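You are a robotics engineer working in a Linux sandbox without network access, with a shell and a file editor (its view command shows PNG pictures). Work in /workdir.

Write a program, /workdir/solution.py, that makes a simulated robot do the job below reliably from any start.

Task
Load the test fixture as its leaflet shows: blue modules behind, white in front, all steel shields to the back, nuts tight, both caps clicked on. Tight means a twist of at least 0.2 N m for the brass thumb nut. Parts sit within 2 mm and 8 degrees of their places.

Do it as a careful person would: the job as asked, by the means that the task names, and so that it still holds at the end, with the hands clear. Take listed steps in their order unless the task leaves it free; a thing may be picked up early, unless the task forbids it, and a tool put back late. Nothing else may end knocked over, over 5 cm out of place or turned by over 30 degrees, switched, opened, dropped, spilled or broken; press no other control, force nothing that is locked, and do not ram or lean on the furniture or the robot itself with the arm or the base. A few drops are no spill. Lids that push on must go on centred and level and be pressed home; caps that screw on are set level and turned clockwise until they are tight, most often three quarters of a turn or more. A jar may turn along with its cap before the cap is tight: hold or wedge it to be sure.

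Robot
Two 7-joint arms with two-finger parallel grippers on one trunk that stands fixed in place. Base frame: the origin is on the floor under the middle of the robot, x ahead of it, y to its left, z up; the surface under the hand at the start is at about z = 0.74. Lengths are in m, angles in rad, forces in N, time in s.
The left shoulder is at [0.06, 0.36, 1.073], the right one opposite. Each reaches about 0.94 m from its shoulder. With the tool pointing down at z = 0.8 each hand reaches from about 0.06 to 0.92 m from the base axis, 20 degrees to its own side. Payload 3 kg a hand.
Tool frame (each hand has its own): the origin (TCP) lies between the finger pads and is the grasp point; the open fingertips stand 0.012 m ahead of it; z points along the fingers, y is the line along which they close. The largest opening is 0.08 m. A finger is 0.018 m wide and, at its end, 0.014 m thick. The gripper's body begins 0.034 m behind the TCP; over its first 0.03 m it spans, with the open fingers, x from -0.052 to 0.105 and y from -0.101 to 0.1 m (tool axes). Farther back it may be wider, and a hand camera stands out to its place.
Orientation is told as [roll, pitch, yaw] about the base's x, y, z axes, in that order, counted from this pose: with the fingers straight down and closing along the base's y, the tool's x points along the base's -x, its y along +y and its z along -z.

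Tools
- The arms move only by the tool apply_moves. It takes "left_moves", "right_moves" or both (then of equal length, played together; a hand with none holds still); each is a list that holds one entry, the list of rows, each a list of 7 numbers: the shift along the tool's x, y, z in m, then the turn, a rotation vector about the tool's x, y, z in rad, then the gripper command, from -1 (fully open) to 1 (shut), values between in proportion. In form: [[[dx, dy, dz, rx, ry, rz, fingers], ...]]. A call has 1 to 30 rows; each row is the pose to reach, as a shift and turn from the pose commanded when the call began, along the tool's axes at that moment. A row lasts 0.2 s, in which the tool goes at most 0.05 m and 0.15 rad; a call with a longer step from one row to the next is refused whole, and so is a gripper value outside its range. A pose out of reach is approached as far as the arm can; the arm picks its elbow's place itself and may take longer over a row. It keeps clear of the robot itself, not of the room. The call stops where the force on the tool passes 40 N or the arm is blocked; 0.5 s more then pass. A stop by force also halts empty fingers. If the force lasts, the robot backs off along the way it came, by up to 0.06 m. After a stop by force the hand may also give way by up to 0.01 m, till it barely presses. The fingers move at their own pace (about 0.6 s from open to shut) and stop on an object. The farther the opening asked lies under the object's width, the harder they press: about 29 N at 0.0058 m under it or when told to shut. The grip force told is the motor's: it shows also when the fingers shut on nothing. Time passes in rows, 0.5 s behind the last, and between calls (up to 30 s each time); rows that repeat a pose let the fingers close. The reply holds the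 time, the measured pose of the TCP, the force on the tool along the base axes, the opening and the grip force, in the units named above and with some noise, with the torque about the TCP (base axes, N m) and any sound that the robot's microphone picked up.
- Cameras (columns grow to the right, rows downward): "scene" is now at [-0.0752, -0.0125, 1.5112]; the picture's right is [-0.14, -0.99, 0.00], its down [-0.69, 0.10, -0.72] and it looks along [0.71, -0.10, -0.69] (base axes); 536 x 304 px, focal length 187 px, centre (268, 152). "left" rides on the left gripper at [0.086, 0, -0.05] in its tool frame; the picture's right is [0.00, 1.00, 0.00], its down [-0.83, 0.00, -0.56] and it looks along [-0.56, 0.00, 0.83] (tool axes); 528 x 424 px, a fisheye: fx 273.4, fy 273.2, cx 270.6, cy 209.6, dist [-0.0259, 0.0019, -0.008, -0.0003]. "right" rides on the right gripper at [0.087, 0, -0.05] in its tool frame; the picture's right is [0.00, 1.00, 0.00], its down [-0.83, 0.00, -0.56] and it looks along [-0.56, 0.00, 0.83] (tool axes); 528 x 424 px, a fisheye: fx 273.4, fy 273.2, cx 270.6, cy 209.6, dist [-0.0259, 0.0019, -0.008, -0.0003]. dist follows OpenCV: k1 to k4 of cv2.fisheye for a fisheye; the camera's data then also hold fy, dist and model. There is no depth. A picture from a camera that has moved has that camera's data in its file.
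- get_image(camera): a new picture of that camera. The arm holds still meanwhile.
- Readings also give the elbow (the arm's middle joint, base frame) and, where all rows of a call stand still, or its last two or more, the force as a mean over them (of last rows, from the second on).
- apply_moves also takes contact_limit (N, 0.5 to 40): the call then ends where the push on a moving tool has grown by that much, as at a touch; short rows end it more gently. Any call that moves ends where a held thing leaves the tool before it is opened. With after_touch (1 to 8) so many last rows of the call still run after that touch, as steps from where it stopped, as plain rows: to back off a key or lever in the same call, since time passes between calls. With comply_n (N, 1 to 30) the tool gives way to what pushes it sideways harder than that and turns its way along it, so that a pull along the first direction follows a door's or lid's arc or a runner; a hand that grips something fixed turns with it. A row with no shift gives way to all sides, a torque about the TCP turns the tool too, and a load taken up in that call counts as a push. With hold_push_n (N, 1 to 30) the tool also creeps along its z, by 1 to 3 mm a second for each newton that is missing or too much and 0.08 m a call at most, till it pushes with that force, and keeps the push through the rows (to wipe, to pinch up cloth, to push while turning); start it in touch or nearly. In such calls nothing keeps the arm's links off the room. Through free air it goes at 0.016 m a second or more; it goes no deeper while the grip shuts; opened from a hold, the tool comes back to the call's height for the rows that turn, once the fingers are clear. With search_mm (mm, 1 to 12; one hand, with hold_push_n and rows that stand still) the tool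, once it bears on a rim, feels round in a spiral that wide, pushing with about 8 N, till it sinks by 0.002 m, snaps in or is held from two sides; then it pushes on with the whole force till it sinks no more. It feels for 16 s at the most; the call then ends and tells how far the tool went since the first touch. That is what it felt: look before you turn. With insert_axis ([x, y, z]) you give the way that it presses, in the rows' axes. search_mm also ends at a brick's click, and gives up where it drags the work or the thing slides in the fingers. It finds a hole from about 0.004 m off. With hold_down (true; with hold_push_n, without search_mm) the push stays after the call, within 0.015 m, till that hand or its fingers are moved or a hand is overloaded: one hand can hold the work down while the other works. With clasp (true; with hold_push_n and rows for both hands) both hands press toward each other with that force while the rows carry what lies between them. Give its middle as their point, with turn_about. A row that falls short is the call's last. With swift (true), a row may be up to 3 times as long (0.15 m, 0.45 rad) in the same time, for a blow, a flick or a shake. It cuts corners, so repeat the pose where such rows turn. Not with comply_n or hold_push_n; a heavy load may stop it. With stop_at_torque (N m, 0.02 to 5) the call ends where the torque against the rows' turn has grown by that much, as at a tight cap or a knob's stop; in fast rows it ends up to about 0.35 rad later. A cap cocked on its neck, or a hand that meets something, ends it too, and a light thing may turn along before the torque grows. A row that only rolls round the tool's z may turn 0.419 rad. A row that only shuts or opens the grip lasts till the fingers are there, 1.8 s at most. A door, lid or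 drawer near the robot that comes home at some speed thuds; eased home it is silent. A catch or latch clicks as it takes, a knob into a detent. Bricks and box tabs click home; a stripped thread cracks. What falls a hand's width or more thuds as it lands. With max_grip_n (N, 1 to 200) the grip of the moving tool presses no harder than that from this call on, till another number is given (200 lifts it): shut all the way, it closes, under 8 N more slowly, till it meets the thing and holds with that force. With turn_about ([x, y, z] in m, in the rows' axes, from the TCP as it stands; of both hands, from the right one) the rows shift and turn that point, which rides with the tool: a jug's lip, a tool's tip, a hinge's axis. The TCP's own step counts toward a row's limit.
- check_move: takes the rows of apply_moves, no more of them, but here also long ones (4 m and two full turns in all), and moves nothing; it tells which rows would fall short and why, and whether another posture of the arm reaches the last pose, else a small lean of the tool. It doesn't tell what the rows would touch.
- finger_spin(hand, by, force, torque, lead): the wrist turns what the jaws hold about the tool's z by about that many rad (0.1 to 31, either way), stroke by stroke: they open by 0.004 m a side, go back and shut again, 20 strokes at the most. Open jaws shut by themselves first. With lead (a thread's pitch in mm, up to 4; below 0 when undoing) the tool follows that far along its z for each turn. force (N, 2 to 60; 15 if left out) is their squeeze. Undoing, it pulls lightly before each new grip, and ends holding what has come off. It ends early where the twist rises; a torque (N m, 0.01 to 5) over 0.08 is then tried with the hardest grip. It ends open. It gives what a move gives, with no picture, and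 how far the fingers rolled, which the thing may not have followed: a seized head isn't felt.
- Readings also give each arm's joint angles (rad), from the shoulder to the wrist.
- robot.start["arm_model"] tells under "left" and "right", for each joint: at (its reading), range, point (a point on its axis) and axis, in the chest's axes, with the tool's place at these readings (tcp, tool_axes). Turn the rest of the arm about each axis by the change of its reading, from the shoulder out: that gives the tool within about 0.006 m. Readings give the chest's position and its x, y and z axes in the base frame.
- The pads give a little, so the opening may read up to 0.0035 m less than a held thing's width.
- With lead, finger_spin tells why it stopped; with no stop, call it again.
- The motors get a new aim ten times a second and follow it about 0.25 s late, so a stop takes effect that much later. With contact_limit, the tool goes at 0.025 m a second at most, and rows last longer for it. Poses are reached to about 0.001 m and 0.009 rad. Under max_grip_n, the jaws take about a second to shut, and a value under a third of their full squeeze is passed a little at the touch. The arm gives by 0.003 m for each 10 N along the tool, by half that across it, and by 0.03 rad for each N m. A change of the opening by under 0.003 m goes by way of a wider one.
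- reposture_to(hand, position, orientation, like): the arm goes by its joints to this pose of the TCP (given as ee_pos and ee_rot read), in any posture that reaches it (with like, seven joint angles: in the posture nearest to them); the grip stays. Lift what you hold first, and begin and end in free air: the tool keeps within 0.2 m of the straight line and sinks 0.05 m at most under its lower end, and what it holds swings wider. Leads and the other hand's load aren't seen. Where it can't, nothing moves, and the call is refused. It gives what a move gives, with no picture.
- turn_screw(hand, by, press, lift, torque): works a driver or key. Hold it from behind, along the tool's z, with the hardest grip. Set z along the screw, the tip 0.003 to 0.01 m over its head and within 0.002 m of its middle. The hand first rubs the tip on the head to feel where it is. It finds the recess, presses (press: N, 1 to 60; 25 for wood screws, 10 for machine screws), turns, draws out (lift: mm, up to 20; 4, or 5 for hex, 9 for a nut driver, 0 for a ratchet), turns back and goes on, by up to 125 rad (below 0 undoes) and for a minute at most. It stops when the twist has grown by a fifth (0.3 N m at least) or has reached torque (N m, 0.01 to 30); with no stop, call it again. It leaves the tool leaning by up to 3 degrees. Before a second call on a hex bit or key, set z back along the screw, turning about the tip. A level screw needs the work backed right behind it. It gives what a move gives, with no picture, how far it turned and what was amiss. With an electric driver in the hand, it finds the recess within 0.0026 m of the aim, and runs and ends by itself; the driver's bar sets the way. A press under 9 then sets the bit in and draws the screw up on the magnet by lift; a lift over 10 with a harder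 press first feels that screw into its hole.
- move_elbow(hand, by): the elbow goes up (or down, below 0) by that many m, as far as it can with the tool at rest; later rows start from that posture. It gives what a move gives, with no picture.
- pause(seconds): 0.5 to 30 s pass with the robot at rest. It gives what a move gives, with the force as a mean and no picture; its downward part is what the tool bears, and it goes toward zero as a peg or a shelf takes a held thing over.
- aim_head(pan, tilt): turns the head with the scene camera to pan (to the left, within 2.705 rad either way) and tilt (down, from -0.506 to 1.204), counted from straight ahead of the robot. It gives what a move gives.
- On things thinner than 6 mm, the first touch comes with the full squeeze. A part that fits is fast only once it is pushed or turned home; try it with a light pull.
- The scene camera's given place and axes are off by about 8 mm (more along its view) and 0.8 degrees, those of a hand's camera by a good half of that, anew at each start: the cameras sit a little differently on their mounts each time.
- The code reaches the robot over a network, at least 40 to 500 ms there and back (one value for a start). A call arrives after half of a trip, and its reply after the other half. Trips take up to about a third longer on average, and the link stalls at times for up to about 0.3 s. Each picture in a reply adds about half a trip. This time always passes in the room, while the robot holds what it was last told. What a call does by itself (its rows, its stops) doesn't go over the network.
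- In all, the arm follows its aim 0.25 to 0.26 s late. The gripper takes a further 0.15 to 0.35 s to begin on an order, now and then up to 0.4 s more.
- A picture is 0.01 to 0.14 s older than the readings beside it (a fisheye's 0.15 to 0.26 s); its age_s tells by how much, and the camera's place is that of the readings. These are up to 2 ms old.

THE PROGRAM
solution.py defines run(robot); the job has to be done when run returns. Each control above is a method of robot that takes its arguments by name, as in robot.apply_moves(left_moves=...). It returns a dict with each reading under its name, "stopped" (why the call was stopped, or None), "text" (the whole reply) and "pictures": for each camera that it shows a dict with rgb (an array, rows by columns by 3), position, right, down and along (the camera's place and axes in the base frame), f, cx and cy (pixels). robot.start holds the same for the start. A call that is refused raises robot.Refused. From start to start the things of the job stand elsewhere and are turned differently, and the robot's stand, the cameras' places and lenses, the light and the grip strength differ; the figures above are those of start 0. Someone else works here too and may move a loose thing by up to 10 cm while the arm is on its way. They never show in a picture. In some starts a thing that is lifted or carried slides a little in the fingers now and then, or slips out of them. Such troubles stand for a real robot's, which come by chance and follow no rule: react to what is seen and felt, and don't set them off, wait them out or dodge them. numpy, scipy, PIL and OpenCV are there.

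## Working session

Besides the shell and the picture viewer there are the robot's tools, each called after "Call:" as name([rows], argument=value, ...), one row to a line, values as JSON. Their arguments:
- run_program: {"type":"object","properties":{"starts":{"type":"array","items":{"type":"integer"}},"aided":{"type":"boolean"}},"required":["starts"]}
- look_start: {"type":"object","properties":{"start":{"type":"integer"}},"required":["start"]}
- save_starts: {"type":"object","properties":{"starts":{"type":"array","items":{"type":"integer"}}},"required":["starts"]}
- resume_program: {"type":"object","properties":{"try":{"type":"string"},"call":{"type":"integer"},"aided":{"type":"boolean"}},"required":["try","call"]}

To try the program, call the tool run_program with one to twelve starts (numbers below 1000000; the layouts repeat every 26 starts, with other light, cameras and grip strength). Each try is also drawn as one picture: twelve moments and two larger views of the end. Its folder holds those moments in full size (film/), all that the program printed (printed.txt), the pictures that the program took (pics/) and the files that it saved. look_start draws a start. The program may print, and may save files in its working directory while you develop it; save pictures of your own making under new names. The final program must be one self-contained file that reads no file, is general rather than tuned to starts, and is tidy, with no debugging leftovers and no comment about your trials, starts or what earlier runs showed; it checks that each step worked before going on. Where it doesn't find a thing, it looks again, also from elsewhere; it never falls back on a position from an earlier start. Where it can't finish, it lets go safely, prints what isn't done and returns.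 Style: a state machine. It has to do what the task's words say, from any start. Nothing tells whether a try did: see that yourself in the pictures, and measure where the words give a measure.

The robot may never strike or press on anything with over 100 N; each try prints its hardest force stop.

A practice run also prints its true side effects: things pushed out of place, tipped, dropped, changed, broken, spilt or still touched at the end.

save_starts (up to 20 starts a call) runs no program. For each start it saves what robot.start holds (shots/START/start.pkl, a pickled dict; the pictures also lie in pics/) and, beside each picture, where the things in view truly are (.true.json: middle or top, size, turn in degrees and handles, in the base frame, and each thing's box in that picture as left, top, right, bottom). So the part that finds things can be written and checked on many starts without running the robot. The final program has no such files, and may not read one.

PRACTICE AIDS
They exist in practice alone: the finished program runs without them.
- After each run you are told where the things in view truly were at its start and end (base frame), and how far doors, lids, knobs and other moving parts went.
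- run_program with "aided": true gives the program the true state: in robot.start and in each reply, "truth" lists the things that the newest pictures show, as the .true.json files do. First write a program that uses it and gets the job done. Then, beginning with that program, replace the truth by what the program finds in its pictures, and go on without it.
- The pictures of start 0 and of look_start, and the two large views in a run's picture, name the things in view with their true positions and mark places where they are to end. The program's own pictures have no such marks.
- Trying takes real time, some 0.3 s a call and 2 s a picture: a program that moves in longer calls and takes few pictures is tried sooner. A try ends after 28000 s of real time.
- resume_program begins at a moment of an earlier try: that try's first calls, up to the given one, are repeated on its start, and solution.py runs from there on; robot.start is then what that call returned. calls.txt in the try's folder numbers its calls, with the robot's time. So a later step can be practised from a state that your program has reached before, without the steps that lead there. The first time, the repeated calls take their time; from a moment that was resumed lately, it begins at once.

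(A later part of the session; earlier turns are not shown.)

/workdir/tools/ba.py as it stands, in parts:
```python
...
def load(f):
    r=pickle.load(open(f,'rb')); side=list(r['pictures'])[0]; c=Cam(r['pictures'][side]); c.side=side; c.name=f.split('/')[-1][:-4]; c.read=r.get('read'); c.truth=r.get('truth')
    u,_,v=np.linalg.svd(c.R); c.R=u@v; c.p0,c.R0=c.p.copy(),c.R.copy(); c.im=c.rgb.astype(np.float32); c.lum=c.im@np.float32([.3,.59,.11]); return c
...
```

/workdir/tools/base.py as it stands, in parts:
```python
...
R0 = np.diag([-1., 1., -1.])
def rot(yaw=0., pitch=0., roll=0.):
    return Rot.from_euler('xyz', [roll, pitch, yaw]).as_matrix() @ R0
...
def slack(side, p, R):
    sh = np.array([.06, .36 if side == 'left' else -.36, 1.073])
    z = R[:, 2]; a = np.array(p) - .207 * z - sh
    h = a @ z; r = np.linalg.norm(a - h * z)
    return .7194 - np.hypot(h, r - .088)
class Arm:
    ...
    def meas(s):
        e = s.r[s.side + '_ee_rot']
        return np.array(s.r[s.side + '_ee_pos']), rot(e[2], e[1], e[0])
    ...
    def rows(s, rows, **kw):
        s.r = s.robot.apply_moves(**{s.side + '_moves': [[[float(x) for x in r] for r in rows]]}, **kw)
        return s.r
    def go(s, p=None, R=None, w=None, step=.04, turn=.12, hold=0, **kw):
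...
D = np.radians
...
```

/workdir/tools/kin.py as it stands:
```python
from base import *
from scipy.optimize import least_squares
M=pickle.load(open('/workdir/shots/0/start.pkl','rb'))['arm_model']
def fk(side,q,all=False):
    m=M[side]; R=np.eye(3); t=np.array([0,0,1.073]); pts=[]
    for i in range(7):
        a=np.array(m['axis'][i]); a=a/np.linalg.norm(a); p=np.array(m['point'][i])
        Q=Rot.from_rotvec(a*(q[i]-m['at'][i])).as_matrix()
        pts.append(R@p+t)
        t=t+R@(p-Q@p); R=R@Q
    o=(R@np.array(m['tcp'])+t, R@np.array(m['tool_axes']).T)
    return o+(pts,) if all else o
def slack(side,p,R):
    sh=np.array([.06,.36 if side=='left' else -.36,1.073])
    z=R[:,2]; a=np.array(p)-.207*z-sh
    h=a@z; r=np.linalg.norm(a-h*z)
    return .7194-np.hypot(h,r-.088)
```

Call:
run_program(starts=[0], aided=true)

```text
start 0: the program ran to its end; ended at 162 s after 57 calls; force stops 0; side effects: none; picture: runs/007_start0/film.png
truly, at the start (base frame, m): nest bar middle [0.898, -0.289, 0.749], turned -91.0 degrees; contact bar middle [0.728, -0.381, 0.746], turned -93.0 degrees; blue sensor module middle [0.86, 0.316, 0.748], turned -99.0 degrees; blue sensor module middle [0.854, 0.275, 0.748], turned -99.0 degrees; blue sensor module middle [0.847, 0.235, 0.748], turned -99.0 degrees; blue sensor module middle [0.84, 0.195, 0.748], turned -99.0 degrees; blue sensor module middle [0.834, 0.154, 0.748], turned -99.0 degrees; nest bar middle [0.81, -0.393, 0.749], turned -100.0 degrees; contact bar middle [0.639, -0.344, 0.746], turned -96.0 degrees; white sensor module middle [0.809, 0.324, 0.748], turned 81.0 degrees; white sensor module middle [0.802, 0.284, 0.748], turned 81.0 degrees; white sensor module middle [0.796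, 0.244, 0.748], turned 81.0 degrees; white sensor module middle [0.789, 0.203, 0.748], turned 81.0 degrees; white sensor module middle [0.782, 0.163, 0.748], turned 81.0 degrees; brass thumb nut middle [0.618, 0.29, 0.747], turned -90.0 degrees; brass thumb nut middle [0.591, 0.151, 0.747], turned -123.0 degrees
truly, at the end (base frame, m): nest bar middle [0.898, -0.289, 0.749], turned -91.0 degrees; contact bar middle [0.73, -0.38, 0.746], turned -92.0 degrees; blue sensor module middle [0.86, 0.316, 0.748], turned -99.0 degrees; blue sensor module middle [0.854, 0.275, 0.748], turned -99.0 degrees; blue sensor module middle [0.847, 0.235, 0.748], turned -99.0 degrees; blue sensor module middle [0.84, 0.195, 0.748], turned -99.0 degrees; blue sensor module middle [0.834, 0.154, 0.748], turned -99.0 degrees; nest bar middle [0.811, -0.394, 0.749], turned -100.0 degrees; contact bar middle [0.639, -0.344, 0.746], turned -96.0 degrees; white sensor module middle [0.809, 0.324, 0.748], turned 81.0 degrees; white sensor module middle [0.802, 0.284, 0.748], turned 81.0 degrees; white sensor module middle [0.796, 0.244, 0.748], turned 81.0 degrees; white sensor module middle [0.789, 0.203, 0.748], turned 81.0 degrees; white sensor module middle [0.782, 0.163, 0.748], turned 81.0 degrees; brass thumb nut middle [0.618, 0.29, 0.747], turned -90.0 degrees; brass thumb nut middle [0.591, 0.151, 0.747], turned -123.0 degrees
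T [-0.01, 0.01, 0.0] w 0.0153 g 29.1  
      TRUE [0.729, -0.381, 0.746] -93.0 1 [0.74, 0.751] [0.268, 0.016, 0.011]
up r t 94.3 p [0.7234, -0.4409, 0.7988] e [-0.4  0.   0.8] [-4. -1.  3.] F [0.7, -0.1, -0.5] T [-0.04, -0.01, -0.01] w 0.0153 g 29.5  
      TRUE [0.727, -0.38, 0.786] -92.0 1 [0.779, 0.792] [0.268, 0.016, 0.011]
wait r t 97.1 p [0.7234, -0.4408, 0.7987] e [-0.4  0.1  0.7] [-4. -1.  4.] F [-0.5, -0.5, -0.9] T [-0.03, 0.0, 0.01] w 0.0153 g 29.3  
      TRUE [0.727, -0.38, 0.786] -92.0 1 [0.779, 0.792] [0.268, 0.016, 0.011]
wait r t 117.7 p [0.7234, -0.4408, 0.7987] e [-0.4  0.1  0.7] [-4. -1.  4.] F [-0.3, 1.0, -1.0] T [-0.03, 0.0, -0.01] w 0.0153 g 28.8  
      TRUE [0.727, -0.38, 0.785] -92.0 2 [0.778, 0.793] [0.268, 0.016, 0.011]
down r t 120.7 p [0.7251, -0.4401, 0.7587] e [1.3 0.8 0.7] [-0. -1.  2.] F [-0.4, -0.8, -0.2] T [0.09, 0.0, -0.03] w 0.0152 g 29.0  
      TRUE [0.729, -0.379, 0.746] -92.0 2 [0.74, 0.752] [0.268, 0.016, 0.011]
      TRUE [0.729, -0.379, 0.746] -92.0 0 [0.74, 0.751] [0.268, 0.016, 0.011]
above r t 125.4 p [0.7246, -0.474, 0.7759] e [ 0.5 -0.1 -1.1] [-0. -3.  2.] F [-0.4, -0.6, -0.5] T [0.0, 0.01, 0.02] w 0.0261 g 0.1  
wait r t 127.0 p [0.7247, -0.4739, 0.776] e [ 0.6 -0.  -1. ] [-0. -3.  3.] F [-0.8, -0.1, 0.1] T [-0.05, -0.02, 0.0] w 0.0261 g 0.1  
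down r t 128.6 p [0.7252, -0.4732, 0.7583] e [1.1 0.7 1.3] [-0. -3.  3.] F [0.4, -0.4, 0.2] T [-0.02, -0.02, 0.01] w 0.0261 g 0.0  
shut r t 130.0 p [0.7253, -0.4733, 0.7585] e [1.2 0.6 1.5] [-0. -5.  1.] F [0.1, -0.1, 0.9] T [-0.05, -0.03, 0.0] w 0.0154 g 28.9  
      TRUE [0.73, -0.379, 0.746] -92.0 0 [0.74, 0.751] [0.268, 0.016, 0.011]
up r t 132.8 p [0.7238, -0.4742, 0.7966] e [-0.3 -0.3 -0.4] [-3.  4.  3.] F [-0.2, 0.7, 0.2] T [-0.07, 0.0, -0.01] w 0.0154 g 28.4  
      TRUE [0.729, -0.38, 0.784] -92.0 1 [0.777, 0.79] [0.268, 0.016, 0.011]
wait r t 135.6 p [0.7238, -0.4743, 0.7965] e [-0.3 -0.4 -0.5] [-3.  4.  3.] F [0.1, -0.1, -1.4] T [-0.06, -0.03, 0.02] w 0.0154 g 28.9  
      TRUE [0.729, -0.38, 0.783] -92.0 1 [0.777, 0.79] [0.268, 0.016, 0.011]
wait r t 156.2 p [0.7238, -0.4743, 0.7965] e [-0.3 -0.4 -0.5] [-3.  4.  3.] F [0.0, 0.5, -0.5] T [-0.08, -0.06, 0.0] w 0.0154 g 29.1  
      TRUE [0.729, -0.38, 0.783] -92.0 0 [0.777, 0.79] [0.268, 0.016, 0.011]
down r t 159.0 p [0.7243, -0.4736, 0.7585] e [0.2 0.3 1.5] [ 0.  4. -3.] F [-1.6, -1.4, -0.2] T [0.1, -0.04, 0.02] w 0.0154 g 28.9  
      TRUE [0.73, -0.38, 0.746] -92.0 0 [0.74, 0.751] [0.268, 0.016, 0.011]
```

```bash
cd /workdir; cat $(ls -d runs/* | tail -1)/printed.txt
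```

```text
 l t 3.2 p [0.6803, 0.0309, 0.9731] e [ 0.9 -0.5  0. ] [2. 1. 6.] F [0.2, 0.3, -0.7] T [-0.01, -0.01, 0.03] w 0.08 g 0.1  
      TRUE [0.81, -0.393, 0.749] -100.0 0 [0.74, 0.757] [0.268, 0.034, 0.017]
above r t 6.8 p [0.7866, -0.5122, 0.7814] e [ 0.1  0.5 -1.6] [ 5.  1. -0.] F [0.1, -0.2, 0.1] T [0.02, 0.02, -0.01] w 0.0359 g 0.1  
wait r t 8.4 p [0.7867, -0.5123, 0.7814] e [ 0.2  0.4 -1.6] [ 5. -1. -0.] F [0.2, 0.5, 0.6] T [0.02, 0.0, 0.02] w 0.0359 g 0.1  
down r t 10.1 p [0.7862, -0.5126, 0.7632] e [-0.3  0.1  0.2] [ 5.  1. -0.] F [-0.3, -1.1, -0.2] T [0.02, -0.04, -0.01] w 0.0359 g 0.1  
shut r t 11.6 p [0.7861, -0.5124, 0.7634] e [-0.4  0.3  0.4] [-5.  1.  2.] F [-0.3, -0.9, 1.3] T [-0.28, 0.1, -0.02] w 0.024 g 29.3  
      TRUE [0.81, -0.393, 0.749] -100.0 0 [0.74, 0.757] [0.268, 0.034, 0.017]
up r t 14.5 p [0.7865, -0.513, 0.8033] e [-0.  -0.3  0.3] [ 5.  1. -0.] F [0.5, -0.4, -2.7] T [-0.27, 0.09, 0.0] w 0.024 g 29.3  
      TRUE [0.81, -0.393, 0.79] -100.0 1 [0.78, 0.8] [0.268, 0.034, 0.017]
wait r t 17.2 p [0.7865, -0.513, 0.8033] e [-0.  -0.3  0.3] [ 5.  1. -0.] F [0.2, 0.5, -2.6] T [-0.21, 0.02, 0.04] w 0.024 g 29.2  
      TRUE [0.81, -0.393, 0.79] -100.0 1 [0.78, 0.8] [0.268, 0.034, 0.017]
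wait r t 37.9 p [0.7865, -0.5131, 0.8033] e [-0.  -0.4  0.3] [ 5.  1. -0.] F [-0.1, -0.7, -2.0] T [-0.29, 0.06, 0.02] w 0.024 g 29.5  
      TRUE [0.81, -0.393, 0.79] -100.0 1 [0.78, 0.8] [0.268, 0.034, 0.017]
down r t 40.8 p [0.7861, -0.5131, 0.7634] e [-0.4 -0.4  0.4] [-3. -5.  1.] F [-0.2, -0.4, -1.2] T [-0.31, 0.06, 0.02] w 0.024 g 29.4  
      TRUE [0.81, -0.394, 0.749] -100.0 0 [0.74, 0.758] [0.268, 0.034, 0.017]
      TRUE [0.81, -0.394, 0.749] -100.0 0 [0.74, 0.757] [0.268, 0.034, 0.017]
above r t 47.7 p [0.7996, -0.4545, 0.7798] e [ 1.  -1.5  0.8] [ 2. -3.  0.] F [-0.6, 0.0, 0.3] T [0.0, 0.01, 0.0] w 0.0438 g 0.1  
wait r t 49.3 p [0.7997, -0.4545, 0.7799] e [ 1.1 -1.5  0.9] [ 2. -3.  0.] F [-0.4, -0.4, -0.1] T [0.01, -0.01, 0.01] w 0.0438 g 0.1  
down r t 51.1 p [0.7977, -0.4511, 0.7589] e [-0.9  1.9 -0.1] [ 2. -3.  0.] F [0.2, -0.2, 1.2] T [0.01, 0.06, 0.0] w 0.0435 g 0.0  
shut r t 52.7 p [0.7978, -0.451, 0.7588] e [-0.8  2.  -0.2] [ 1. -1. -6.] F [2.1, 0.0, 2.7] T [0.01, 0.06, 0.04] w 0.0335 g 29.0  
      TRUE [0.81, -0.394, 0.749] -100.0 0 [0.74, 0.758] [0.268, 0.034, 0.017]
up r t 55.8 p [0.7983, -0.4541, 0.7987] e [-0.3 -1.1 -0.3] [-4.  3.  0.] F [-0.4, -0.7, -2.0] T [-0.11, 0.03, 0.05] w 0.0335 g 28.9  
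      TRUE [0.81, -0.397, 0.787] -100.0 2 [0.775, 0.799] [0.268, 0.034, 0.017]
wait r t 58.5 p [0.7983, -0.4541, 0.7986] e [-0.3 -1.1 -0.4] [-4.  3.  0.] F [-0.1, -1.0, -2.5] T [-0.13, -0.01, 0.02] w 0.0335 g 29.0  
      TRUE [0.81, -0.397, 0.787] -100.0 2 [0.774, 0.799] [0.268, 0.034, 0.017]
wait r t 79.1 p [0.7983, -0.4541, 0.7986] e [-0.3 -1.1 -0.4] [-4.  3.  0.] F [-0.5, -0.5, -2.5] T [-0.14, 0.03, 0.01] w 0.0335 g 29.2  
      TRUE [0.81, -0.397, 0.786] -100.0 2 [0.772, 0.8] [0.268, 0.034, 0.017]
down r t 81.9 p [0.7993, -0.4519, 0.7591] e [0.7 1.1 0.1] [ 9.  2. -2.] F [-0.8, -2.1, -0.7] T [0.08, 0.04, -0.02] w 0.0335 g 29.0  
      TRUE [0.811, -0.394, 0.749] -100.0 1 [0.74, 0.758] [0.268, 0.034, 0.017]
      TRUE [0.728, -0.381, 0.746] -93.0 0 [0.74, 0.751] [0.268, 0.016, 0.011]
above r t 86.9 p [0.7236, -0.4408, 0.7766] e [-0.2  0.1 -1.4] [ 1. -6.  3.] F [-0.1, 0.4, 0.0] T [-0.01, -0.03, 0.02] w 0.0256 g 0.0  
wait r t 88.5 p [0.7236, -0.4408, 0.7767] e [-0.2  0.1 -1.3] [ 1. -6.  3.] F [0.5, 0.0, 1.1] T [0.0, 0.01, 0.0] w 0.0256 g 0.0  
down r t 90.1 p [0.7245, -0.4417, 0.758] e [ 0.7 -0.8  0. ] [ 3.  5. -6.] F [0.3, 0.5, 0.2] T [-0.01, 0.01, -0.01] w 0.0256 g 0.1  
shut r t 91.5 p [0.7245, -0.4417, 0.7582] e [ 0.7 -0.8  0.2] [ 3.  5. -6.] F [0.5, 0.4, 0.3] T [-0.01, 0.01, 0.0] w 0.0153 g 29.1  
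      TRUE [0.729, -0.381, 0.746] -93.0 1 [0.74, 0.751] [0.268, 0.016, 0.011]
up r t 94.3 p [0.7234, -0.4409, 0.7988] e [-0.4  0.   0.8] [-4. -1.  3.] F [0.7, -0.1, -0.5] T [-0.04, -0.01, -0.01] w 0.0153 g 29.5  
      TRUE [0.727, -0.38, 0.786] -92.0 1 [0.779, 0.792] [0.268, 0.016, 0.011]
wait r t 97.1 p [0.7234, -0.4408, 0.7987] e [-0.4  0.1  0.7] [-4. -1.  4.] F [-0.5, -0.5, -0.9] T [-0.03, 0.0, 0.01] w 0.0153 g 29.3  
      TRUE [0.727, -0.38, 0.786] -92.0 1 [0.779, 0.792] [0.268, 0.016, 0.011]
wait r t 117.7 p [0.7234, -0.4408, 0.7987] e [-0.4  0.1  0.7] [-4. -1.  4.] F [-0.3, 1.0, -1.0] T [-0.03, 0.0, -0.01] w 0.0153 g 28.8  
      TRUE [0.727, -0.38, 0.785] -92.0 2 [0.778, 0.793] [0.268, 0.016, 0.011]
down r t 120.7 p [0.7251, -0.4401, 0.7587] e [1.3 0.8 0.7] [-0. -1.  2.] F [-0.4, -0.8, -0.2] T [0.09, 0.0, -0.03] w 0.0152 g 29.0  
      TRUE [0.729, -0.379, 0.746] -92.0 2 [0.74, 0.752] [0.268, 0.016, 0.011]
      TRUE [0.729, -0.379, 0.746] -92.0 0 [0.74, 0.751] [0.268, 0.016, 0.011]
above r t 125.4 p [0.7246, -0.474, 0.7759] e [ 0.5 -0.1 -1.1] [-0. -3.  2.] F [-0.4, -0.6, -0.5] T [0.0, 0.01, 0.02] w 0.0261 g 0.1  
wait r t 127.0 p [0.7247, -0.4739, 0.776] e [ 0.6 -0.  -1. ] [-0. -3.  3.] F [-0.8, -0.1, 0.1] T [-0.05, -0.02, 0.0] w 0.0261 g 0.1  
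down r t 128.6 p [0.7252, -0.4732, 0.7583] e [1.1 0.7 1.3] [-0. -3.  3.] F [0.4, -0.4, 0.2] T [-0.02, -0.02, 0.01] w 0.0261 g 0.0  
shut r t 130.0 p [0.7253, -0.4733, 0.7585] e [1.2 0.6 1.5] [-0. -5.  1.] F [0.1, -0.1, 0.9] T [-0.05, -0.03, 0.0] w 0.0154 g 28.9  
      TRUE [0.73, -0.379, 0.746] -92.0 0 [0.74, 0.751] [0.268, 0.016, 0.011]
up r t 132.8 p [0.7238, -0.4742, 0.7966] e [-0.3 -0.3 -0.4] [-3.  4.  3.] F [-0.2, 0.7, 0.2] T [-0.07, 0.0, -0.01] w 0.0154 g 28.4  
      TRUE [0.729, -0.38, 0.784] -92.0 1 [0.777, 0.79] [0.268, 0.016, 0.011]
wait r t 135.6 p [0.7238, -0.4743, 0.7965] e [-0.3 -0.4 -0.5] [-3.  4.  3.] F [0.1, -0.1, -1.4] T [-0.06, -0.03, 0.02] w 0.0154 g 28.9  
      TRUE [0.729, -0.38, 0.783] -92.0 1 [0.777, 0.79] [0.268, 0.016, 0.011]
wait r t 156.2 p [0.7238, -0.4743, 0.7965] e [-0.3 -0.4 -0.5] [-3.  4.  3.] F [0.0, 0.5, -0.5] T [-0.08, -0.06, 0.0] w 0.0154 g 29.1  
      TRUE [0.729, -0.38, 0.783] -92.0 0 [0.777, 0.79] [0.268, 0.016, 0.011]
down r t 159.0 p [0.7243, -0.4736, 0.7585] e [0.2 0.3 1.5] [ 0.  4. -3.] F [-1.6, -1.4, -0.2] T [0.1, -0.04, 0.02] w 0.0154 g 28.9  
      TRUE [0.73, -0.38, 0.746] -92.0 0 [0.74, 0.751] [0.268, 0.016, 0.011]
```

```bash
cd /workdir; cat tools/base.py > solution.py; cat >> solution.py <<'E'
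def run(robot):
    r = Arm(robot, 'right'); l = Arm(robot, 'left')
    l.go([.5, .45, 1.05]); r.r = l.r
    def sh(t):
        p, R = r.meas(); print(t, r.r['time_s'], ((p - r.p) * 1e3).round(1), (Rot.from_matrix(R @ r.R.T).as_rotvec() * 1e3).round(0), r.r['right_joint angles'])
    for p, R in [([.85, -.1725, .83], rot(0, -D(15))), ([.85, -.0505, .81], rot(0, -D(22))), ([.777, -.0505, .81], rot(0, -D(10)))]:
        p = np.array(p); print(slack('right', p, R))
        r.go(p + [0, 0, .04], R, w=.03); sh('far')
        for h in (.02, .01, .005, .002, 0):
            r.go(p + [0, 0, h], step=.005); sh(h)
        for k in range(4): r.go(p); sh('again')
        for k in range(4): r.go(p + [0.0007, .0007, 0]); sh('side')
        r.go(p + [0, 0, .05])
E
```

```text
(no output)
```

Call:
run_program(starts=[0], aided=true)

```text
start 0: the program ran to its end; ended at 46 s after 46 calls; force stops 0; side effects: none; picture: runs/008_start0/film.png
truly, at the start (base frame, m): nest bar middle [0.898, -0.289, 0.749], turned -91.0 degrees; contact bar middle [0.728, -0.381, 0.746], turned -93.0 degrees; blue sensor module middle [0.86, 0.316, 0.748], turned -99.0 degrees; blue sensor module middle [0.854, 0.275, 0.748], turned -99.0 degrees; blue sensor module middle [0.847, 0.235, 0.748], turned -99.0 degrees; blue sensor module middle [0.84, 0.195, 0.748], turned -99.0 degrees; blue sensor module middle [0.834, 0.154, 0.748], turned -99.0 degrees; nest bar middle [0.81, -0.393, 0.749], turned -100.0 degrees; contact bar middle [0.639, -0.344, 0.746], turned -96.0 degrees; white sensor module middle [0.809, 0.324, 0.748], turned 81.0 degrees; white sensor module middle [0.802, 0.284, 0.748], turned 81.0 degrees; white sensor module middle [0.796, 0.244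, 0.748], turned 81.0 degrees; white sensor module middle [0.789, 0.203, 0.748], turned 81.0 degrees; white sensor module middle [0.782, 0.163, 0.748], turned 81.0 degrees; brass thumb nut middle [0.618, 0.29, 0.747], turned -90.0 degrees; brass thumb nut middle [0.591, 0.151, 0.747], turned -123.0 degrees
truly, at the end (base frame, m): nest bar middle [0.898, -0.289, 0.749], turned -91.0 degrees; contact bar middle [0.728, -0.381, 0.746], turned -93.0 degrees; blue sensor module middle [0.86, 0.316, 0.748], turned -99.0 degrees; blue sensor module middle [0.854, 0.275, 0.748], turned -99.0 degrees; blue sensor module middle [0.847, 0.235, 0.748], turned -99.0 degrees; blue sensor module middle [0.84, 0.195, 0.748], turned -99.0 degrees; blue sensor module middle [0.834, 0.154, 0.748], turned -99.0 degrees; nest bar middle [0.81, -0.393, 0.749], turned -100.0 degrees; contact bar middle [0.639, -0.344, 0.746], turned -96.0 degrees; white sensor module middle [0.809, 0.324, 0.748], turned 81.0 degrees; white sensor module middle [0.802, 0.284, 0.748], turned 81.0 degrees; white sensor module middle [0.796, 0.244, 0.748], turned 81.0 degrees; white sensor module middle [0.789, 0.203, 0.748], turned 81.0 degrees; white sensor module middle [0.782, 0.163, 0.748], turned 81.0 degrees; brass thumb nut middle [0.618, 0.29, 0.747], turned -90.0 degrees; brass thumb nut middle [0.591, 0.151, 0.747], turned -123.0 degrees
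038, 0.937, -0.176, 0.721, 0.52]
0.02 20.6 [ 0.  -1.3  0.1] [8. 4. 7.] [0.405, 1.162, -0.03, 0.956, -0.175, 0.674, 0.51]
0.01 21.8 [0.5 1.4 0.4] [-2. -5. -3.] [0.415, 1.192, -0.045, 0.929, -0.182, 0.67, 0.531]
0.005 22.8 [0.1 0.1 0.4] [ 0.  2. -2.] [0.412, 1.204, -0.04, 0.918, -0.176, 0.675, 0.524]
0.002 23.6 [-0.4  0.1 -0.8] [ 0.  2. -2.] [0.412, 1.21, -0.042, 0.916, -0.178, 0.67, 0.525]
0 24.4 [-0.2  0.1  1.1] [ 0. -5.  5.] [0.412, 1.206, -0.042, 0.927, -0.18, 0.656, 0.524]
again 25.3 [ 0.3 -1.3 -0.8] [ 0.  5. -4.] [0.41, 1.22, -0.04, 0.904, -0.175, 0.675, 0.524]
again 26.1 [-0.3  0.3  0.3] [-2. -6.  6.] [0.414, 1.21, -0.042, 0.925, -0.182, 0.656, 0.522]
again 26.9 [-0.2 -0.2 -0.7] [ 2.  5. -4.] [0.412, 1.216, -0.04, 0.909, -0.175, 0.674, 0.527]
again 27.7 [-0.2 -0.2  0.4] [ 0. -4.  4.] [0.412, 1.21, -0.042, 0.922, -0.178, 0.66, 0.524]
side 28.6 [ 0.4 -0.1 -0.4] [ 0. -2.  2.] [0.412, 1.222, -0.04, 0.901, -0.176, 0.67, 0.522]
side 29.6 [-0.7  0.1 -0.2] [-0. -2. -7.] [0.415, 1.216, -0.045, 0.909, -0.178, 0.668, 0.534]
side 30.4 [0.5 0.1 0.3] [2. 7. 3.] [0.408, 1.227, -0.037, 0.887, -0.173, 0.686, 0.517]
side 31.2 [0.3 0.1 0.3] [ 0. -2.  1.] [0.412, 1.22, -0.042, 0.902, -0.178, 0.67, 0.522]
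0.054192955987100055
far 33.4 [ 0.6 -0.4  0.5] [-5. -3. -1.] [0.405, 0.922, 0.019, 1.272, -0.127, 0.789, 0.497]
0.02 35.0 [0.6 0.4 0.1] [-2.  2. -0.] [0.405, 0.962, 0.019, 1.257, -0.126, 0.77, 0.497]
0.01 36.2 [-0.6  0.1 -0.6] [ 7.  2. -1.] [0.4, 0.974, 0.023, 1.262, -0.122, 0.747, 0.496]
0.005 37.0 [ 0.6 -0.2 -0. ] [-1.  4. -0.] [0.405, 0.99, 0.017, 1.246, -0.126, 0.754, 0.499]
0.002 37.9 [-0.5  0.  -0.2] [-1.  4. -0.] [0.405, 0.991, 0.017, 1.25, -0.126, 0.747, 0.501]
0 38.7 [-0.6  1.1 -0.2] [-3. -4. -1.] [0.41, 0.993, 0.014, 1.255, -0.131, 0.735, 0.508]
again 39.5 [ 0.7 -0.7 -0.1] [ 7.  2. -1.] [0.4, 0.997, 0.023, 1.248, -0.122, 0.74, 0.494]
again 40.3 [ 0.  -0.4 -0.1] [-2.  4. -0.] [0.405, 0.997, 0.017, 1.248, -0.126, 0.745, 0.501]
again 41.1 [0.  0.5 1.3] [-3. -5. -1.] [0.408, 0.991, 0.014, 1.255, -0.129, 0.735, 0.506]
again 42.0 [ 0.5 -0.1 -0.7] [-2.  4. -0.] [0.405, 1.0, 0.017, 1.241, -0.126, 0.747, 0.499]
side 42.9 [-0.2 -0.7 -0.6] [-2.  4. -0.] [0.405, 1.0, 0.017, 1.241, -0.126, 0.747, 0.499]
side 43.7 [-0.1  0.4  0.7] [ 5. -7. -1.] [0.405, 0.993, 0.019, 1.255, -0.126, 0.73, 0.501]
side 44.5 [ 1.  -0.1 -0.2] [-2.  2. -0.] [0.405, 1.005, 0.017, 1.232, -0.126, 0.752, 0.499]
side 45.3 [-0.8 -0.1 -0.7] [-2.  4. -0.] [0.407, 0.998, 0.017, 1.244, -0.126, 0.747, 0.501]
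```

```bash
cd /workdir; cat tools/base.py > solution.py; cat >> solution.py <<'E'
def run(robot):
    r = Arm(robot, 'right'); l = Arm(robot, 'left')
    l.go([.5, .45, 1.05]); r.r = l.r
    L = []
    r.go([.85, -.1725, .87], rot(0, -D(20)), w=.03)
    r.go([.85, -.1725, .83], step=.005)
    def st(d):
        r.rows([[*d, r.g]]); L.append((d, r.meas(), r.r['right_joint angles']))
    st(np.zeros(6))
    for ax, a in ((1, .0003), (0, .0003), (5, .0015), (4, .0015)):
        for sg in (1, -1):
            for k in range(8):
                d = np.zeros(6); d[ax] = a * sg; st(d)
    rng = np.random.default_rng(0)
    for k in range(80):
        st(rng.normal(size=6) * np.repeat([.001, .004], 3) * rng.choice([.2, .5, 1]))
    pickle.dump(L, open('log.pkl', 'wb'))
E
```

```text
(no output)
```

Call:
run_program(starts=[0], aided=true)

```text
start 0: the program ran to its end; ended at 126 s after 148 calls; force stops 0; side effects: none; picture: runs/009_start0/film.png
truly, at the start (base frame, m): nest bar middle [0.898, -0.289, 0.749], turned -91.0 degrees; contact bar middle [0.728, -0.381, 0.746], turned -93.0 degrees; blue sensor module middle [0.86, 0.316, 0.748], turned -99.0 degrees; blue sensor module middle [0.854, 0.275, 0.748], turned -99.0 degrees; blue sensor module middle [0.847, 0.235, 0.748], turned -99.0 degrees; blue sensor module middle [0.84, 0.195, 0.748], turned -99.0 degrees; blue sensor module middle [0.834, 0.154, 0.748], turned -99.0 degrees; nest bar middle [0.81, -0.393, 0.749], turned -100.0 degrees; contact bar middle [0.639, -0.344, 0.746], turned -96.0 degrees; white sensor module middle [0.809, 0.324, 0.748], turned 81.0 degrees; white sensor module middle [0.802, 0.284, 0.748], turned 81.0 degrees; white sensor module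 middle [0.796, 0.244, 0.748], turned 81.0 degrees; white sensor module middle [0.789, 0.203, 0.748], turned 81.0 degrees; white sensor module middle [0.782, 0.163, 0.748], turned 81.0 degrees; brass thumb nut middle [0.618, 0.29, 0.747], turned -90.0 degrees; brass thumb nut middle [0.591, 0.151, 0.747], turned -123.0 degrees
truly, at the end (base frame, m): nest bar middle [0.898, -0.289, 0.749], turned -91.0 degrees; contact bar middle [0.728, -0.381, 0.746], turned -93.0 degrees; blue sensor module middle [0.86, 0.316, 0.748], turned -99.0 degrees; blue sensor module middle [0.854, 0.275, 0.748], turned -99.0 degrees; blue sensor module middle [0.847, 0.235, 0.748], turned -99.0 degrees; blue sensor module middle [0.84, 0.195, 0.748], turned -99.0 degrees; blue sensor module middle [0.834, 0.154, 0.748], turned -99.0 degrees; nest bar middle [0.81, -0.393, 0.749], turned -100.0 degrees; contact bar middle [0.639, -0.344, 0.746], turned -96.0 degrees; white sensor module middle [0.809, 0.324, 0.748], turned 81.0 degrees; white sensor module middle [0.802, 0.284, 0.748], turned 81.0 degrees; white sensor module middle [0.796, 0.244, 0.748], turned 81.0 degrees; white sensor module middle [0.789, 0.203, 0.748], turned 81.0 degrees; white sensor module middle [0.782, 0.163, 0.748], turned 81.0 degrees; brass thumb nut middle [0.618, 0.29, 0.747], turned -90.0 degrees; brass thumb nut middle [0.591, 0.151, 0.747], turned -123.0 degrees
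```

```bash
cd /workdir; cat > /tmp/t.py <<'E'
import sys; sys.path.insert(0,'tools')
from kin import *
np.set_printoptions(linewidth=200,suppress=True)
L=pickle.load(open('runs/009_start0/log.pkl','rb'))
p,R=L[0][1]; q0=np.array(L[0][2]); E=[]
for i,(d,(pm,Rm),q) in enumerate(L):
    p=p+R@d[:3]; R=R@Rot.from_rotvec(d[3:]).as_matrix()
    e=np.r_[R.T@(pm-p),Rot.from_matrix(R.T@Rm).as_rotvec()]*1e3; E.append(e)
    pf,Rf=fk('right',q)
    if i<66 : print(i,e[:3].round(1),e[3:].round(0),((np.array(q)-q0)*1e3).round(0).astype(int),((pf-pm)*1e3).round(1))
E=np.array(E); print(E[65:].mean(0),E[65:].std(0),E[-10:].mean(0))
E
python3 /tmp/t.py
```

```text
0 [0. 0. 0.] [0. 0. 0.] [0 0 0 0 0 0 0] [-0.4  0.4 -0.9]
1 [-0.  -0.3 -0.1] [0. 0. 0.] [ 0 -2  0  0  0  0  0] [0.  0.6 0.7]
2 [-0.   0.4 -0.1] [0. 0. 0.] [ 2  0 -2 -4  0  2  2] [ 0.5 -0.   0.8]
3 [-0.1 -0.  -0.1] [0. 0. 0.] [ 2  0 -2 -4  0  2  2] [0.4 0.1 0.8]
4 [-0.6 -0.2 -1.1] [0. 0. 0.] [ 2 -2 -2 -2  0  4  2] [-0.2 -0.2 -0. ]
5 [-0.8  0.6 -0.9] [0. 0. 0.] [ 3  0 -2 -6  0  5  2] [ 0.1 -0.4  0.3]
6 [ 0.1  0.5 -1.7] [0. 0. 0.] [ 3 -4 -2  1  0  0  4] [ 0.6 -0.6  0.4]
7 [ 0.3  0.1 -1.4] [0. 0. 0.] [ 3 -4 -2  1  0  0  4] [ 0.7 -0.5  0.7]
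8 [ 0.3 -0.2 -1.4] [0. 0. 0.] [ 3 -4 -2  1  0  0  4] [ 0.7 -0.5  0.7]
9 [ 0.3  0.1 -1.4] [0. 0. 0.] [ 3 -4 -2  1  0  0  4] [ 0.7 -0.5  0.7]
10 [ 0.7  0.4 -0.3] [0. 0. 0.] [ 3 -2 -2  1  0  0  4] [ 0.2 -0.6  0.3]
11 [ 0.4 -0.2 -1.5] [0. 0. 0.] [ 2 -5 -2  5  0  0  2] [-0.1 -0.7 -0.6]
12 [ 0.6  0.2 -1.3] [0. 0. 0.] [ 2 -5 -2  5  0  0  2] [-0.  -0.8 -0.3]
13 [ 0.6 -0.6 -1.4] [0. 0. 0.] [ 0 -7 -2  8  0 -2  2] [ 0.2 -1.2  0. ]
14 [-0.4 -0.6 -0.7] [0. 0. 0.] [ 0 -2  0  1  0  2  0] [-0.7  0.3 -0.8]
15 [-0.6 -0.2 -1. ] [0. 0. 0.] [ 0 -4 -2  1  0  2  0] [-0.  -0.9  0.5]
16 [-0.1  0.3  0.4] [0. 0. 0.] [ 0  0 -2  0  0  0  0] [-0.3 -1.1 -0.6]
17 [ 0.6  0.2 -0.7] [-2. -1.  0.] [ 2 -5 -2  7  0 -3  2] [-0.1  0.5 -0.2]
18 [ 0.5  0.1 -0.4] [0. 0. 0.] [ 2 -5 -2  7  0 -3  2] [-0.   0.6  0.1]
19 [ 0.2  0.1 -0.5] [0. 0. 0.] [ 2 -5 -2  7  0 -3  2] [-0.   0.6  0. ]
20 [-0.1  0.1 -0.5] [0. 0. 0.] [ 2 -5 -2  7  0 -3  2] [-0.   0.6  0. ]
21 [ 0.2 -0.3 -0.6] [ 0. -1.  0.] [ 0 -7 -2 12  0 -7  2] [ 0.3 -0.6 -0.1]
22 [ 0.2 -0.1 -0.2] [0. 0. 0.] [ 2 -7 -2 12  0 -7  2] [0.2 0.8 0.4]
23 [-0.1 -0.1 -0.3] [0. 0. 0.] [ 2 -7 -2 12  0 -7  2] [0.2 0.8 0.3]
24 [ 0.4  0.  -0.5] [0. 0. 0.] [  2 -11  -2  19   0 -10   4] [-0.   0.6  0.5]
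25 [ 0.8 -0.1 -0.3] [0. 0. 0.] [  2 -11  -2  19   0 -10   4] [-0.   0.7  0.7]
26 [ 0.  -0.3 -0. ] [0. 0. 0.] [ 2 -5 -2 12  0 -7  2] [-0.6  0.9 -1.2]
27 [ 0.  -0.1 -1.1] [0. 0. 0.] [ 2 -9 -2 14  0 -5  2] [-0.5  0.6 -0.3]
28 [ 0.5 -0.1 -0.9] [0. 0. 0.] [ 2 -9 -2 14  0 -5  2] [-0.4  0.6 -0.1]
29 [ 0.6  0.  -1. ] [0. 0. 0.] [ 2 -9 -2 14  0 -5  2] [-0.5  0.5 -0.2]
30 [ 0.1 -0.6 -0.4] [0. 0. 0.] [ 0 -5 -2  7  0 -2  0] [-0.2 -0.3 -0.1]
31 [ 0.3 -0.5 -0.5] [0. 0. 0.] [ 0 -5 -2  7  0 -3  0] [-0.2 -0.4 -0.2]
32 [ 0.7  0.2 -0.5] [0. 0. 0.] [ 2 -4 -2  5  0 -2  2] [-0.2  0.5 -0. ]
33 [ 0.4 -0.  -0.7] [ 0. -0. -2.] [ 0 -4 -2  5  0 -2  0] [ 0.  -0.8 -0.3]
34 [ 0.4 -0.  -0.7] [ 0. -0. -3.] [ 0 -4 -2  5  0 -2  0] [ 0.  -0.8 -0.3]
35 [ 0.4 -0.  -0.7] [ 0. -0. -4.] [ 0 -4 -2  5  0 -2  0] [ 0.  -0.8 -0.3]
36 [ 0.4 -0.  -0.7] [ 0. -0. -6.] [ 0 -4 -2  5  0 -2  0] [ 0.  -0.8 -0.3]
37 [ 0.4 -0.  -0.7] [ 0. -0. -8.] [ 0 -4 -2  5  0 -2  0] [ 0.  -0.8 -0.3]
38 [-0.4 -0.1 -0. ] [ 0. -0. -9.] [ 0  0 -2 -2  1  2  0] [-0.2 -0.7 -0.4]
39 [-0.2 -0.7 -0.5] [ 3.  0. -2.] [ 3 -2 -5  0  1  2  9] [-0.1  0.4 -0. ]
40 [-0.3 -0.8 -0.6] [ 3. -0. -4.] [ 2 -2 -5  0  1  2  9] [-0.  -0.3 -0.2]
41 [-0.2  0.2 -0.3] [ 3.  0. -2.] [ 3  0 -5 -4  1  4 11] [ 0.4 -0.4  0.2]
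42 [-0.4  0.1 -0.4] [ 3.  0. -1.] [ 3  0 -5 -4  1  4 11] [ 0.3 -0.3  0.1]
43 [-0.4  0.1 -0.4] [3. 0. 1.] [ 3  0 -5 -4  1  4 11] [ 0.3 -0.3  0.1]
44 [-0.3 -0.2 -0.6] [ 0. -0. -6.] [ 0 -2  0  0  1  0 -2] [-0.1  0.8  0.1]
45 [-0.1 -0.2 -0.3] [ 0. -0. -4.] [ 0 -2 -2  0  1  2  0] [ 0.  -0.6  0.2]
46 [-0.1 -0.2 -0.3] [ 0. -0. -3.] [ 0 -2 -2  0  1  2  0] [ 0.  -0.6  0.2]
47 [-0.1 -0.2 -0.3] [ 0. -0. -1.] [ 0 -2 -2  0  1  2  0] [ 0.  -0.6  0.2]
48 [-0.1 -0.2 -0.3] [ 0. -0.  0.] [ 0 -2 -2  0  1  2  0] [ 0.  -0.6  0.2]
49 [-0.1 -0.2 -0.3] [ 0. -2.  0.] [ 0 -2 -2  0  1  2  0] [ 0.  -0.6  0.2]
50 [-0.1 -0.2 -0.3] [ 0. -3.  0.] [ 0 -2 -2  0  1  2  0] [ 0.  -0.6  0.2]
51 [-0.2 -0.3 -0.2] [-2.  4. -0.] [-4  2  3 -9  5 14 -5] [ 0.1 -0.8 -0.3]
52 [-0.2 -0.2 -0.3] [-2.  3. -0.] [-4  2  3 -9  5 14 -5] [ 0.1 -0.9 -0.5]
53 [ 0.4  0.9 -0.7] [-2.  1. -0.] [ 0  0  2 -6  3 14 -3] [-0.3  0.3 -0.5]
54 [ 0.5  0.9 -0.6] [-2. -0. -0.] [ 0  0  2 -6  3 14 -3] [-0.2  0.3 -0.4]
55 [ 0.1  0.5 -0.4] [-2. -1. -0.] [-2  0  3 -7  5 14 -3] [-0.1 -0.1  0.1]
56 [-0.   0.5 -0.6] [-2. -3. -0.] [-2  0  3 -7  5 14 -3] [-0.1 -0.1 -0.1]
57 [ 0.   0.5 -0.5] [-2. -1. -0.] [-2  0  3 -7  5 14 -3] [-0.1 -0.1  0. ]
58 [ 0.   0.4 -0.5] [-2. -0. -0.] [-2  0  3 -7  5 14 -3] [-0.1  0.   0. ]
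59 [ 0.   0.5 -0.5] [-2.  1. -0.] [-2  0  3 -7  5 14 -3] [-0.1 -0.1  0. ]
60 [ 0.   0.5 -0.5] [-2.  3. -0.] [-2  0  3 -7  5 14 -3] [-0.1 -0.1  0. ]
61 [ 0.   0.4 -0.5] [-2.  4. -0.] [-2  0  3 -7  5 14 -3] [-0.1  0.   0. ]
62 [ 0.   0.5 -0.5] [-2.  6. -0.] [-2  0  3 -7  5 14 -3] [-0.1 -0.1  0. ]
63 [ 0.2 -0.6  0.3] [-2.  7. -0.] [-4  2  3 -6  5 12 -5] [-0.4 -0.6 -0.9]
64 [ 0.3 -0.5  0.1] [ 0. -0.  0.] [ 0 -2 -2  3  1 -2  0] [-0.2 -0.3 -0.2]
65 [ 0.2 -0.3 -0.1] [-0.  1. -1.] [ 0 -2 -2  3  1 -2  0] [-0.2 -0.4 -0.1]
[ 0.22666892  0.05543582 -0.54920736 -3.20948181  2.10799301 -3.37123857] [0.41559458 0.38624201 0.42749891 2.09004701 2.32083584 2.60877599] [ 0.38836775 -0.07905135 -0.67529451 -4.46957795  0.99220101 -4.62905647]
```

```bash
cd /workdir; cat > /tmp/t.py <<'E'
import sys; sys.path.insert(0,'tools')
from kin import *
np.set_printoptions(linewidth=200,suppress=True)
L=pickle.load(open('runs/009_start0/log.pkl','rb'))
p,R=L[0][1]; q0=np.array(L[0][2]); E=[]
for i,(d,(pm,Rm),q) in enumerate(L):
    p=p+R@d[:3]; R=R@Rot.from_rotvec(d[3:]).as_matrix()
    if i<33 and i%2==0 or 64<i<95: print(i,(p*1e3).round(1),(pm*1e3).round(1),(Rot.from_matrix(R@R0).as_euler('xyz')*1e3).round(0),(Rot.from_matrix(Rm@R0).as_euler('xyz')*1e3).round(0),(Rot.from_matrix(Rm@R0).as_rotvec(degrees=True)).round(2))
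E
python3 /tmp/t.py
```

```text
0 [ 850.3 -171.5  829.1] [ 850.3 -171.5  829.1] [  -2. -358.    2.] [  -2. -358.    2.] [ -0.09 -20.51   0.09]
2 [ 850.3 -170.9  829.1] [ 850.3 -170.5  829.2] [  -2. -358.    2.] [  -2. -358.    2.] [ -0.09 -20.51   0.09]
4 [ 850.3 -170.3  829.1] [ 850.5 -170.5  830.3] [  -2. -358.    2.] [  -2. -358.    2.] [ -0.09 -20.51   0.09]
6 [ 850.3 -169.7  829.1] [ 849.6 -169.2  830.6] [  -2. -358.    2.] [  -2. -358.    2.] [ -0.09 -20.51   0.09]
8 [ 850.3 -169.1  829.1] [ 849.5 -169.3  830.3] [  -2. -358.    2.] [  -2. -358.    2.] [ -0.09 -20.51   0.09]
10 [ 850.3 -169.7  829.1] [ 849.5 -169.3  829.1] [  -2. -358.    2.] [  -2. -358.    2.] [ -0.09 -20.51   0.09]
12 [ 850.3 -170.3  829.1] [ 849.3 -170.1  830.1] [  -2. -358.    2.] [  -2. -358.    2.] [ -0.09 -20.51   0.09]
14 [ 850.3 -170.9  829.1] [ 850.4 -171.5  829.9] [  -2. -358.    2.] [  -2. -358.    2.] [ -0.09 -20.51   0.09]
16 [ 850.3 -171.5  829.1] [ 850.5 -171.2  828.8] [  -2. -358.    2.] [  -2. -358.    2.] [ -0.09 -20.51   0.09]
18 [ 849.7 -171.5  828.9] [ 849.1 -171.4  829.1] [  -2. -358.    2.] [  -2. -358.    2.] [ -0.09 -20.51   0.09]
20 [ 849.2 -171.5  828.7] [ 849.1 -171.4  829.2] [  -2. -358.    2.] [  -2. -358.    2.] [ -0.09 -20.51   0.09]
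22 [ 848.6 -171.5  828.5] [ 848.3 -171.6  828.6] [  -2. -358.    2.] [  -2. -358.    2.] [ -0.09 -20.51   0.09]
24 [ 848.1 -171.5  828.3] [ 847.5 -171.5  828.6] [  -2. -358.    2.] [  -2. -358.    2.] [ -0.09 -20.51   0.09]
26 [ 848.6 -171.5  828.5] [ 848.6 -171.8  828.5] [  -2. -358.    2.] [  -2. -358.    2.] [ -0.09 -20.51   0.09]
28 [ 849.2 -171.5  828.7] [ 848.4 -171.6  829.4] [  -2. -358.    2.] [  -2. -358.    2.] [ -0.09 -20.51   0.09]
30 [ 849.7 -171.5  828.9] [ 849.5 -172.1  829.2] [  -2. -358.    2.] [  -2. -358.    2.] [ -0.09 -20.51   0.09]
32 [ 850.3 -171.5  829.1] [ 849.5 -171.3  829.3] [  -2. -358.    2.] [  -2. -358.    2.] [ -0.09 -20.51   0.09]
65 [ 850.4 -171.6  828.8] [ 850.1 -171.9  828.8] [  -2. -359.    1.] [  -2. -358.    2.] [ -0.09 -20.51   0.09]
66 [ 849.7 -171.9  829.2] [ 850.1 -171.9  829.8] [  -2. -359.    6.] [  -2. -358.   11.] [ -0.   -20.51   0.6 ]
67 [ 849.7 -172.5  829.6] [ 849.8 -172.8  829.7] [  -1. -360.    5.] [  -2. -358.   11.] [ -0.   -20.51   0.6 ]
68 [ 849.6 -171.9  829.9] [ 848.9 -171.7  830.1] [  -2. -358.    5.] [  -2. -358.   11.] [ -0.   -20.51   0.6 ]
69 [ 850.1 -172.8  830.6] [ 849.4 -172.6  831.2] [  -3. -362.    6.] [  -2. -358.   11.] [ -0.   -20.51   0.6 ]
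70 [ 850.1 -172.7  830.5] [ 849.5 -172.8  830.5] [  -2. -362.    5.] [  -2. -358.   11.] [ -0.   -20.51   0.6 ]
71 [ 849.9 -173.   830.1] [ 849.5 -172.8  830.6] [  -3. -361.    5.] [  -2. -358.   11.] [ -0.   -20.51   0.6 ]
72 [ 849.2 -171.   827.9] [ 848.3 -171.4  829.1] [ -10. -360.   10.] [ -10. -356.   14.] [ -0.42 -20.4    0.69]
73 [ 848.7 -170.4  829.1] [ 848.2 -170.5  829.3] [ -11. -358.    7.] [ -10. -356.   14.] [ -0.42 -20.4    0.69]
74 [ 848.8 -170.5  829.4] [ 848.4 -170.6  830.5] [ -12. -359.    7.] [ -10. -356.   14.] [ -0.42 -20.4    0.69]
75 [ 849.5 -168.9  828.2] [ 849.  -169.5  829. ] [ -15. -367.    7.] [ -10. -364.    5.] [ -0.51 -20.86   0.18]
76 [ 849.2 -169.5  826.2] [ 848.  -169.2  827.2] [  -8. -370.    3.] [ -12. -364.    5.] [ -0.63 -20.86   0.16]
77 [ 849.2 -167.5  826. ] [ 848.5 -168.   826.4] [  -7. -372.    8.] [  -2. -367.   11.] [  0.   -21.03   0.6 ]
78 [ 849.1 -167.   824.5] [ 848.3 -167.4  824.4] [  -4. -365.    9.] [  -2. -367.   11.] [  0.   -21.03   0.6 ]
79 [ 848.2 -167.2  824.6] [ 848.3 -167.3  824.5] [  -5. -363.    8.] [  -2. -367.   11.] [  0.   -21.03   0.6 ]
80 [ 849.6 -168.6  824.6] [ 848.8 -168.8  824.6] [ -10. -363.   13.] [ -10. -365.   14.] [ -0.42 -20.92   0.69]
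81 [ 848.6 -169.9  825. ] [ 847.8 -170.1  824.4] [ -12. -372.   12.] [ -12. -372.   14.] [ -0.53 -21.32   0.66]
82 [ 848.6 -169.9  824.7] [ 847.5 -170.2  825.4] [ -13. -375.    5.] [ -12. -374.   14.] [ -0.53 -21.43   0.66]
83 [ 848.5 -169.8  824.5] [ 848.  -169.7  824.7] [ -13. -375.    5.] [ -12. -373.    5.] [ -0.63 -21.37   0.15]
84 [ 848.4 -169.9  824.7] [ 847.8 -170.5  824.9] [ -14. -375.    6.] [ -12. -373.    5.] [ -0.63 -21.37   0.15]
85 [ 849.  -169.8  824.8] [ 848.6 -169.9  824.3] [ -16. -375.    4.] [ -12. -372.    5.] [ -0.63 -21.32   0.16]
86 [ 848.7 -171.   824. ] [ 848.6 -171.3  823.9] [ -16. -374.    3.] [ -12. -373.    5.] [ -0.63 -21.37   0.15]
87 [ 848.6 -170.9  824. ] [ 848.6 -171.2  823.9] [ -15. -375.    4.] [ -12. -373.    5.] [ -0.63 -21.37   0.15]
88 [ 848.6 -170.9  824.2] [ 848.5 -170.2  825. ] [ -15. -375.    5.] [ -12. -373.    5.] [ -0.63 -21.37   0.15]
89 [ 848.4 -170.9  824.4] [ 848.4 -170.2  824.9] [ -13. -374.    5.] [ -12. -373.    5.] [ -0.63 -21.37   0.15]
90 [ 848.5 -170.6  824.4] [ 848.4 -170.2  824.9] [ -13. -375.    4.] [ -12. -373.    5.] [ -0.63 -21.37   0.15]
91 [ 848.  -170.   824.2] [ 847.6 -170.3  825.3] [ -14. -375.    3.] [ -12. -373.    5.] [ -0.63 -21.37   0.15]
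92 [ 848.7 -169.   826.6] [ 848.8 -169.   826.9] [ -15. -375.    7.] [ -12. -373.    5.] [ -0.63 -21.37   0.15]
93 [ 848.  -169.2  826.7] [ 847.6 -169.1  827.2] [ -15. -377.    1.] [ -12. -373.    5.] [ -0.63 -21.37   0.15]
94 [ 848.  -170.1  827.5] [ 847.5 -170.1  828.2] [ -17. -377.    2.] [ -12. -373.    5.] [ -0.63 -21.37   0.15]
```

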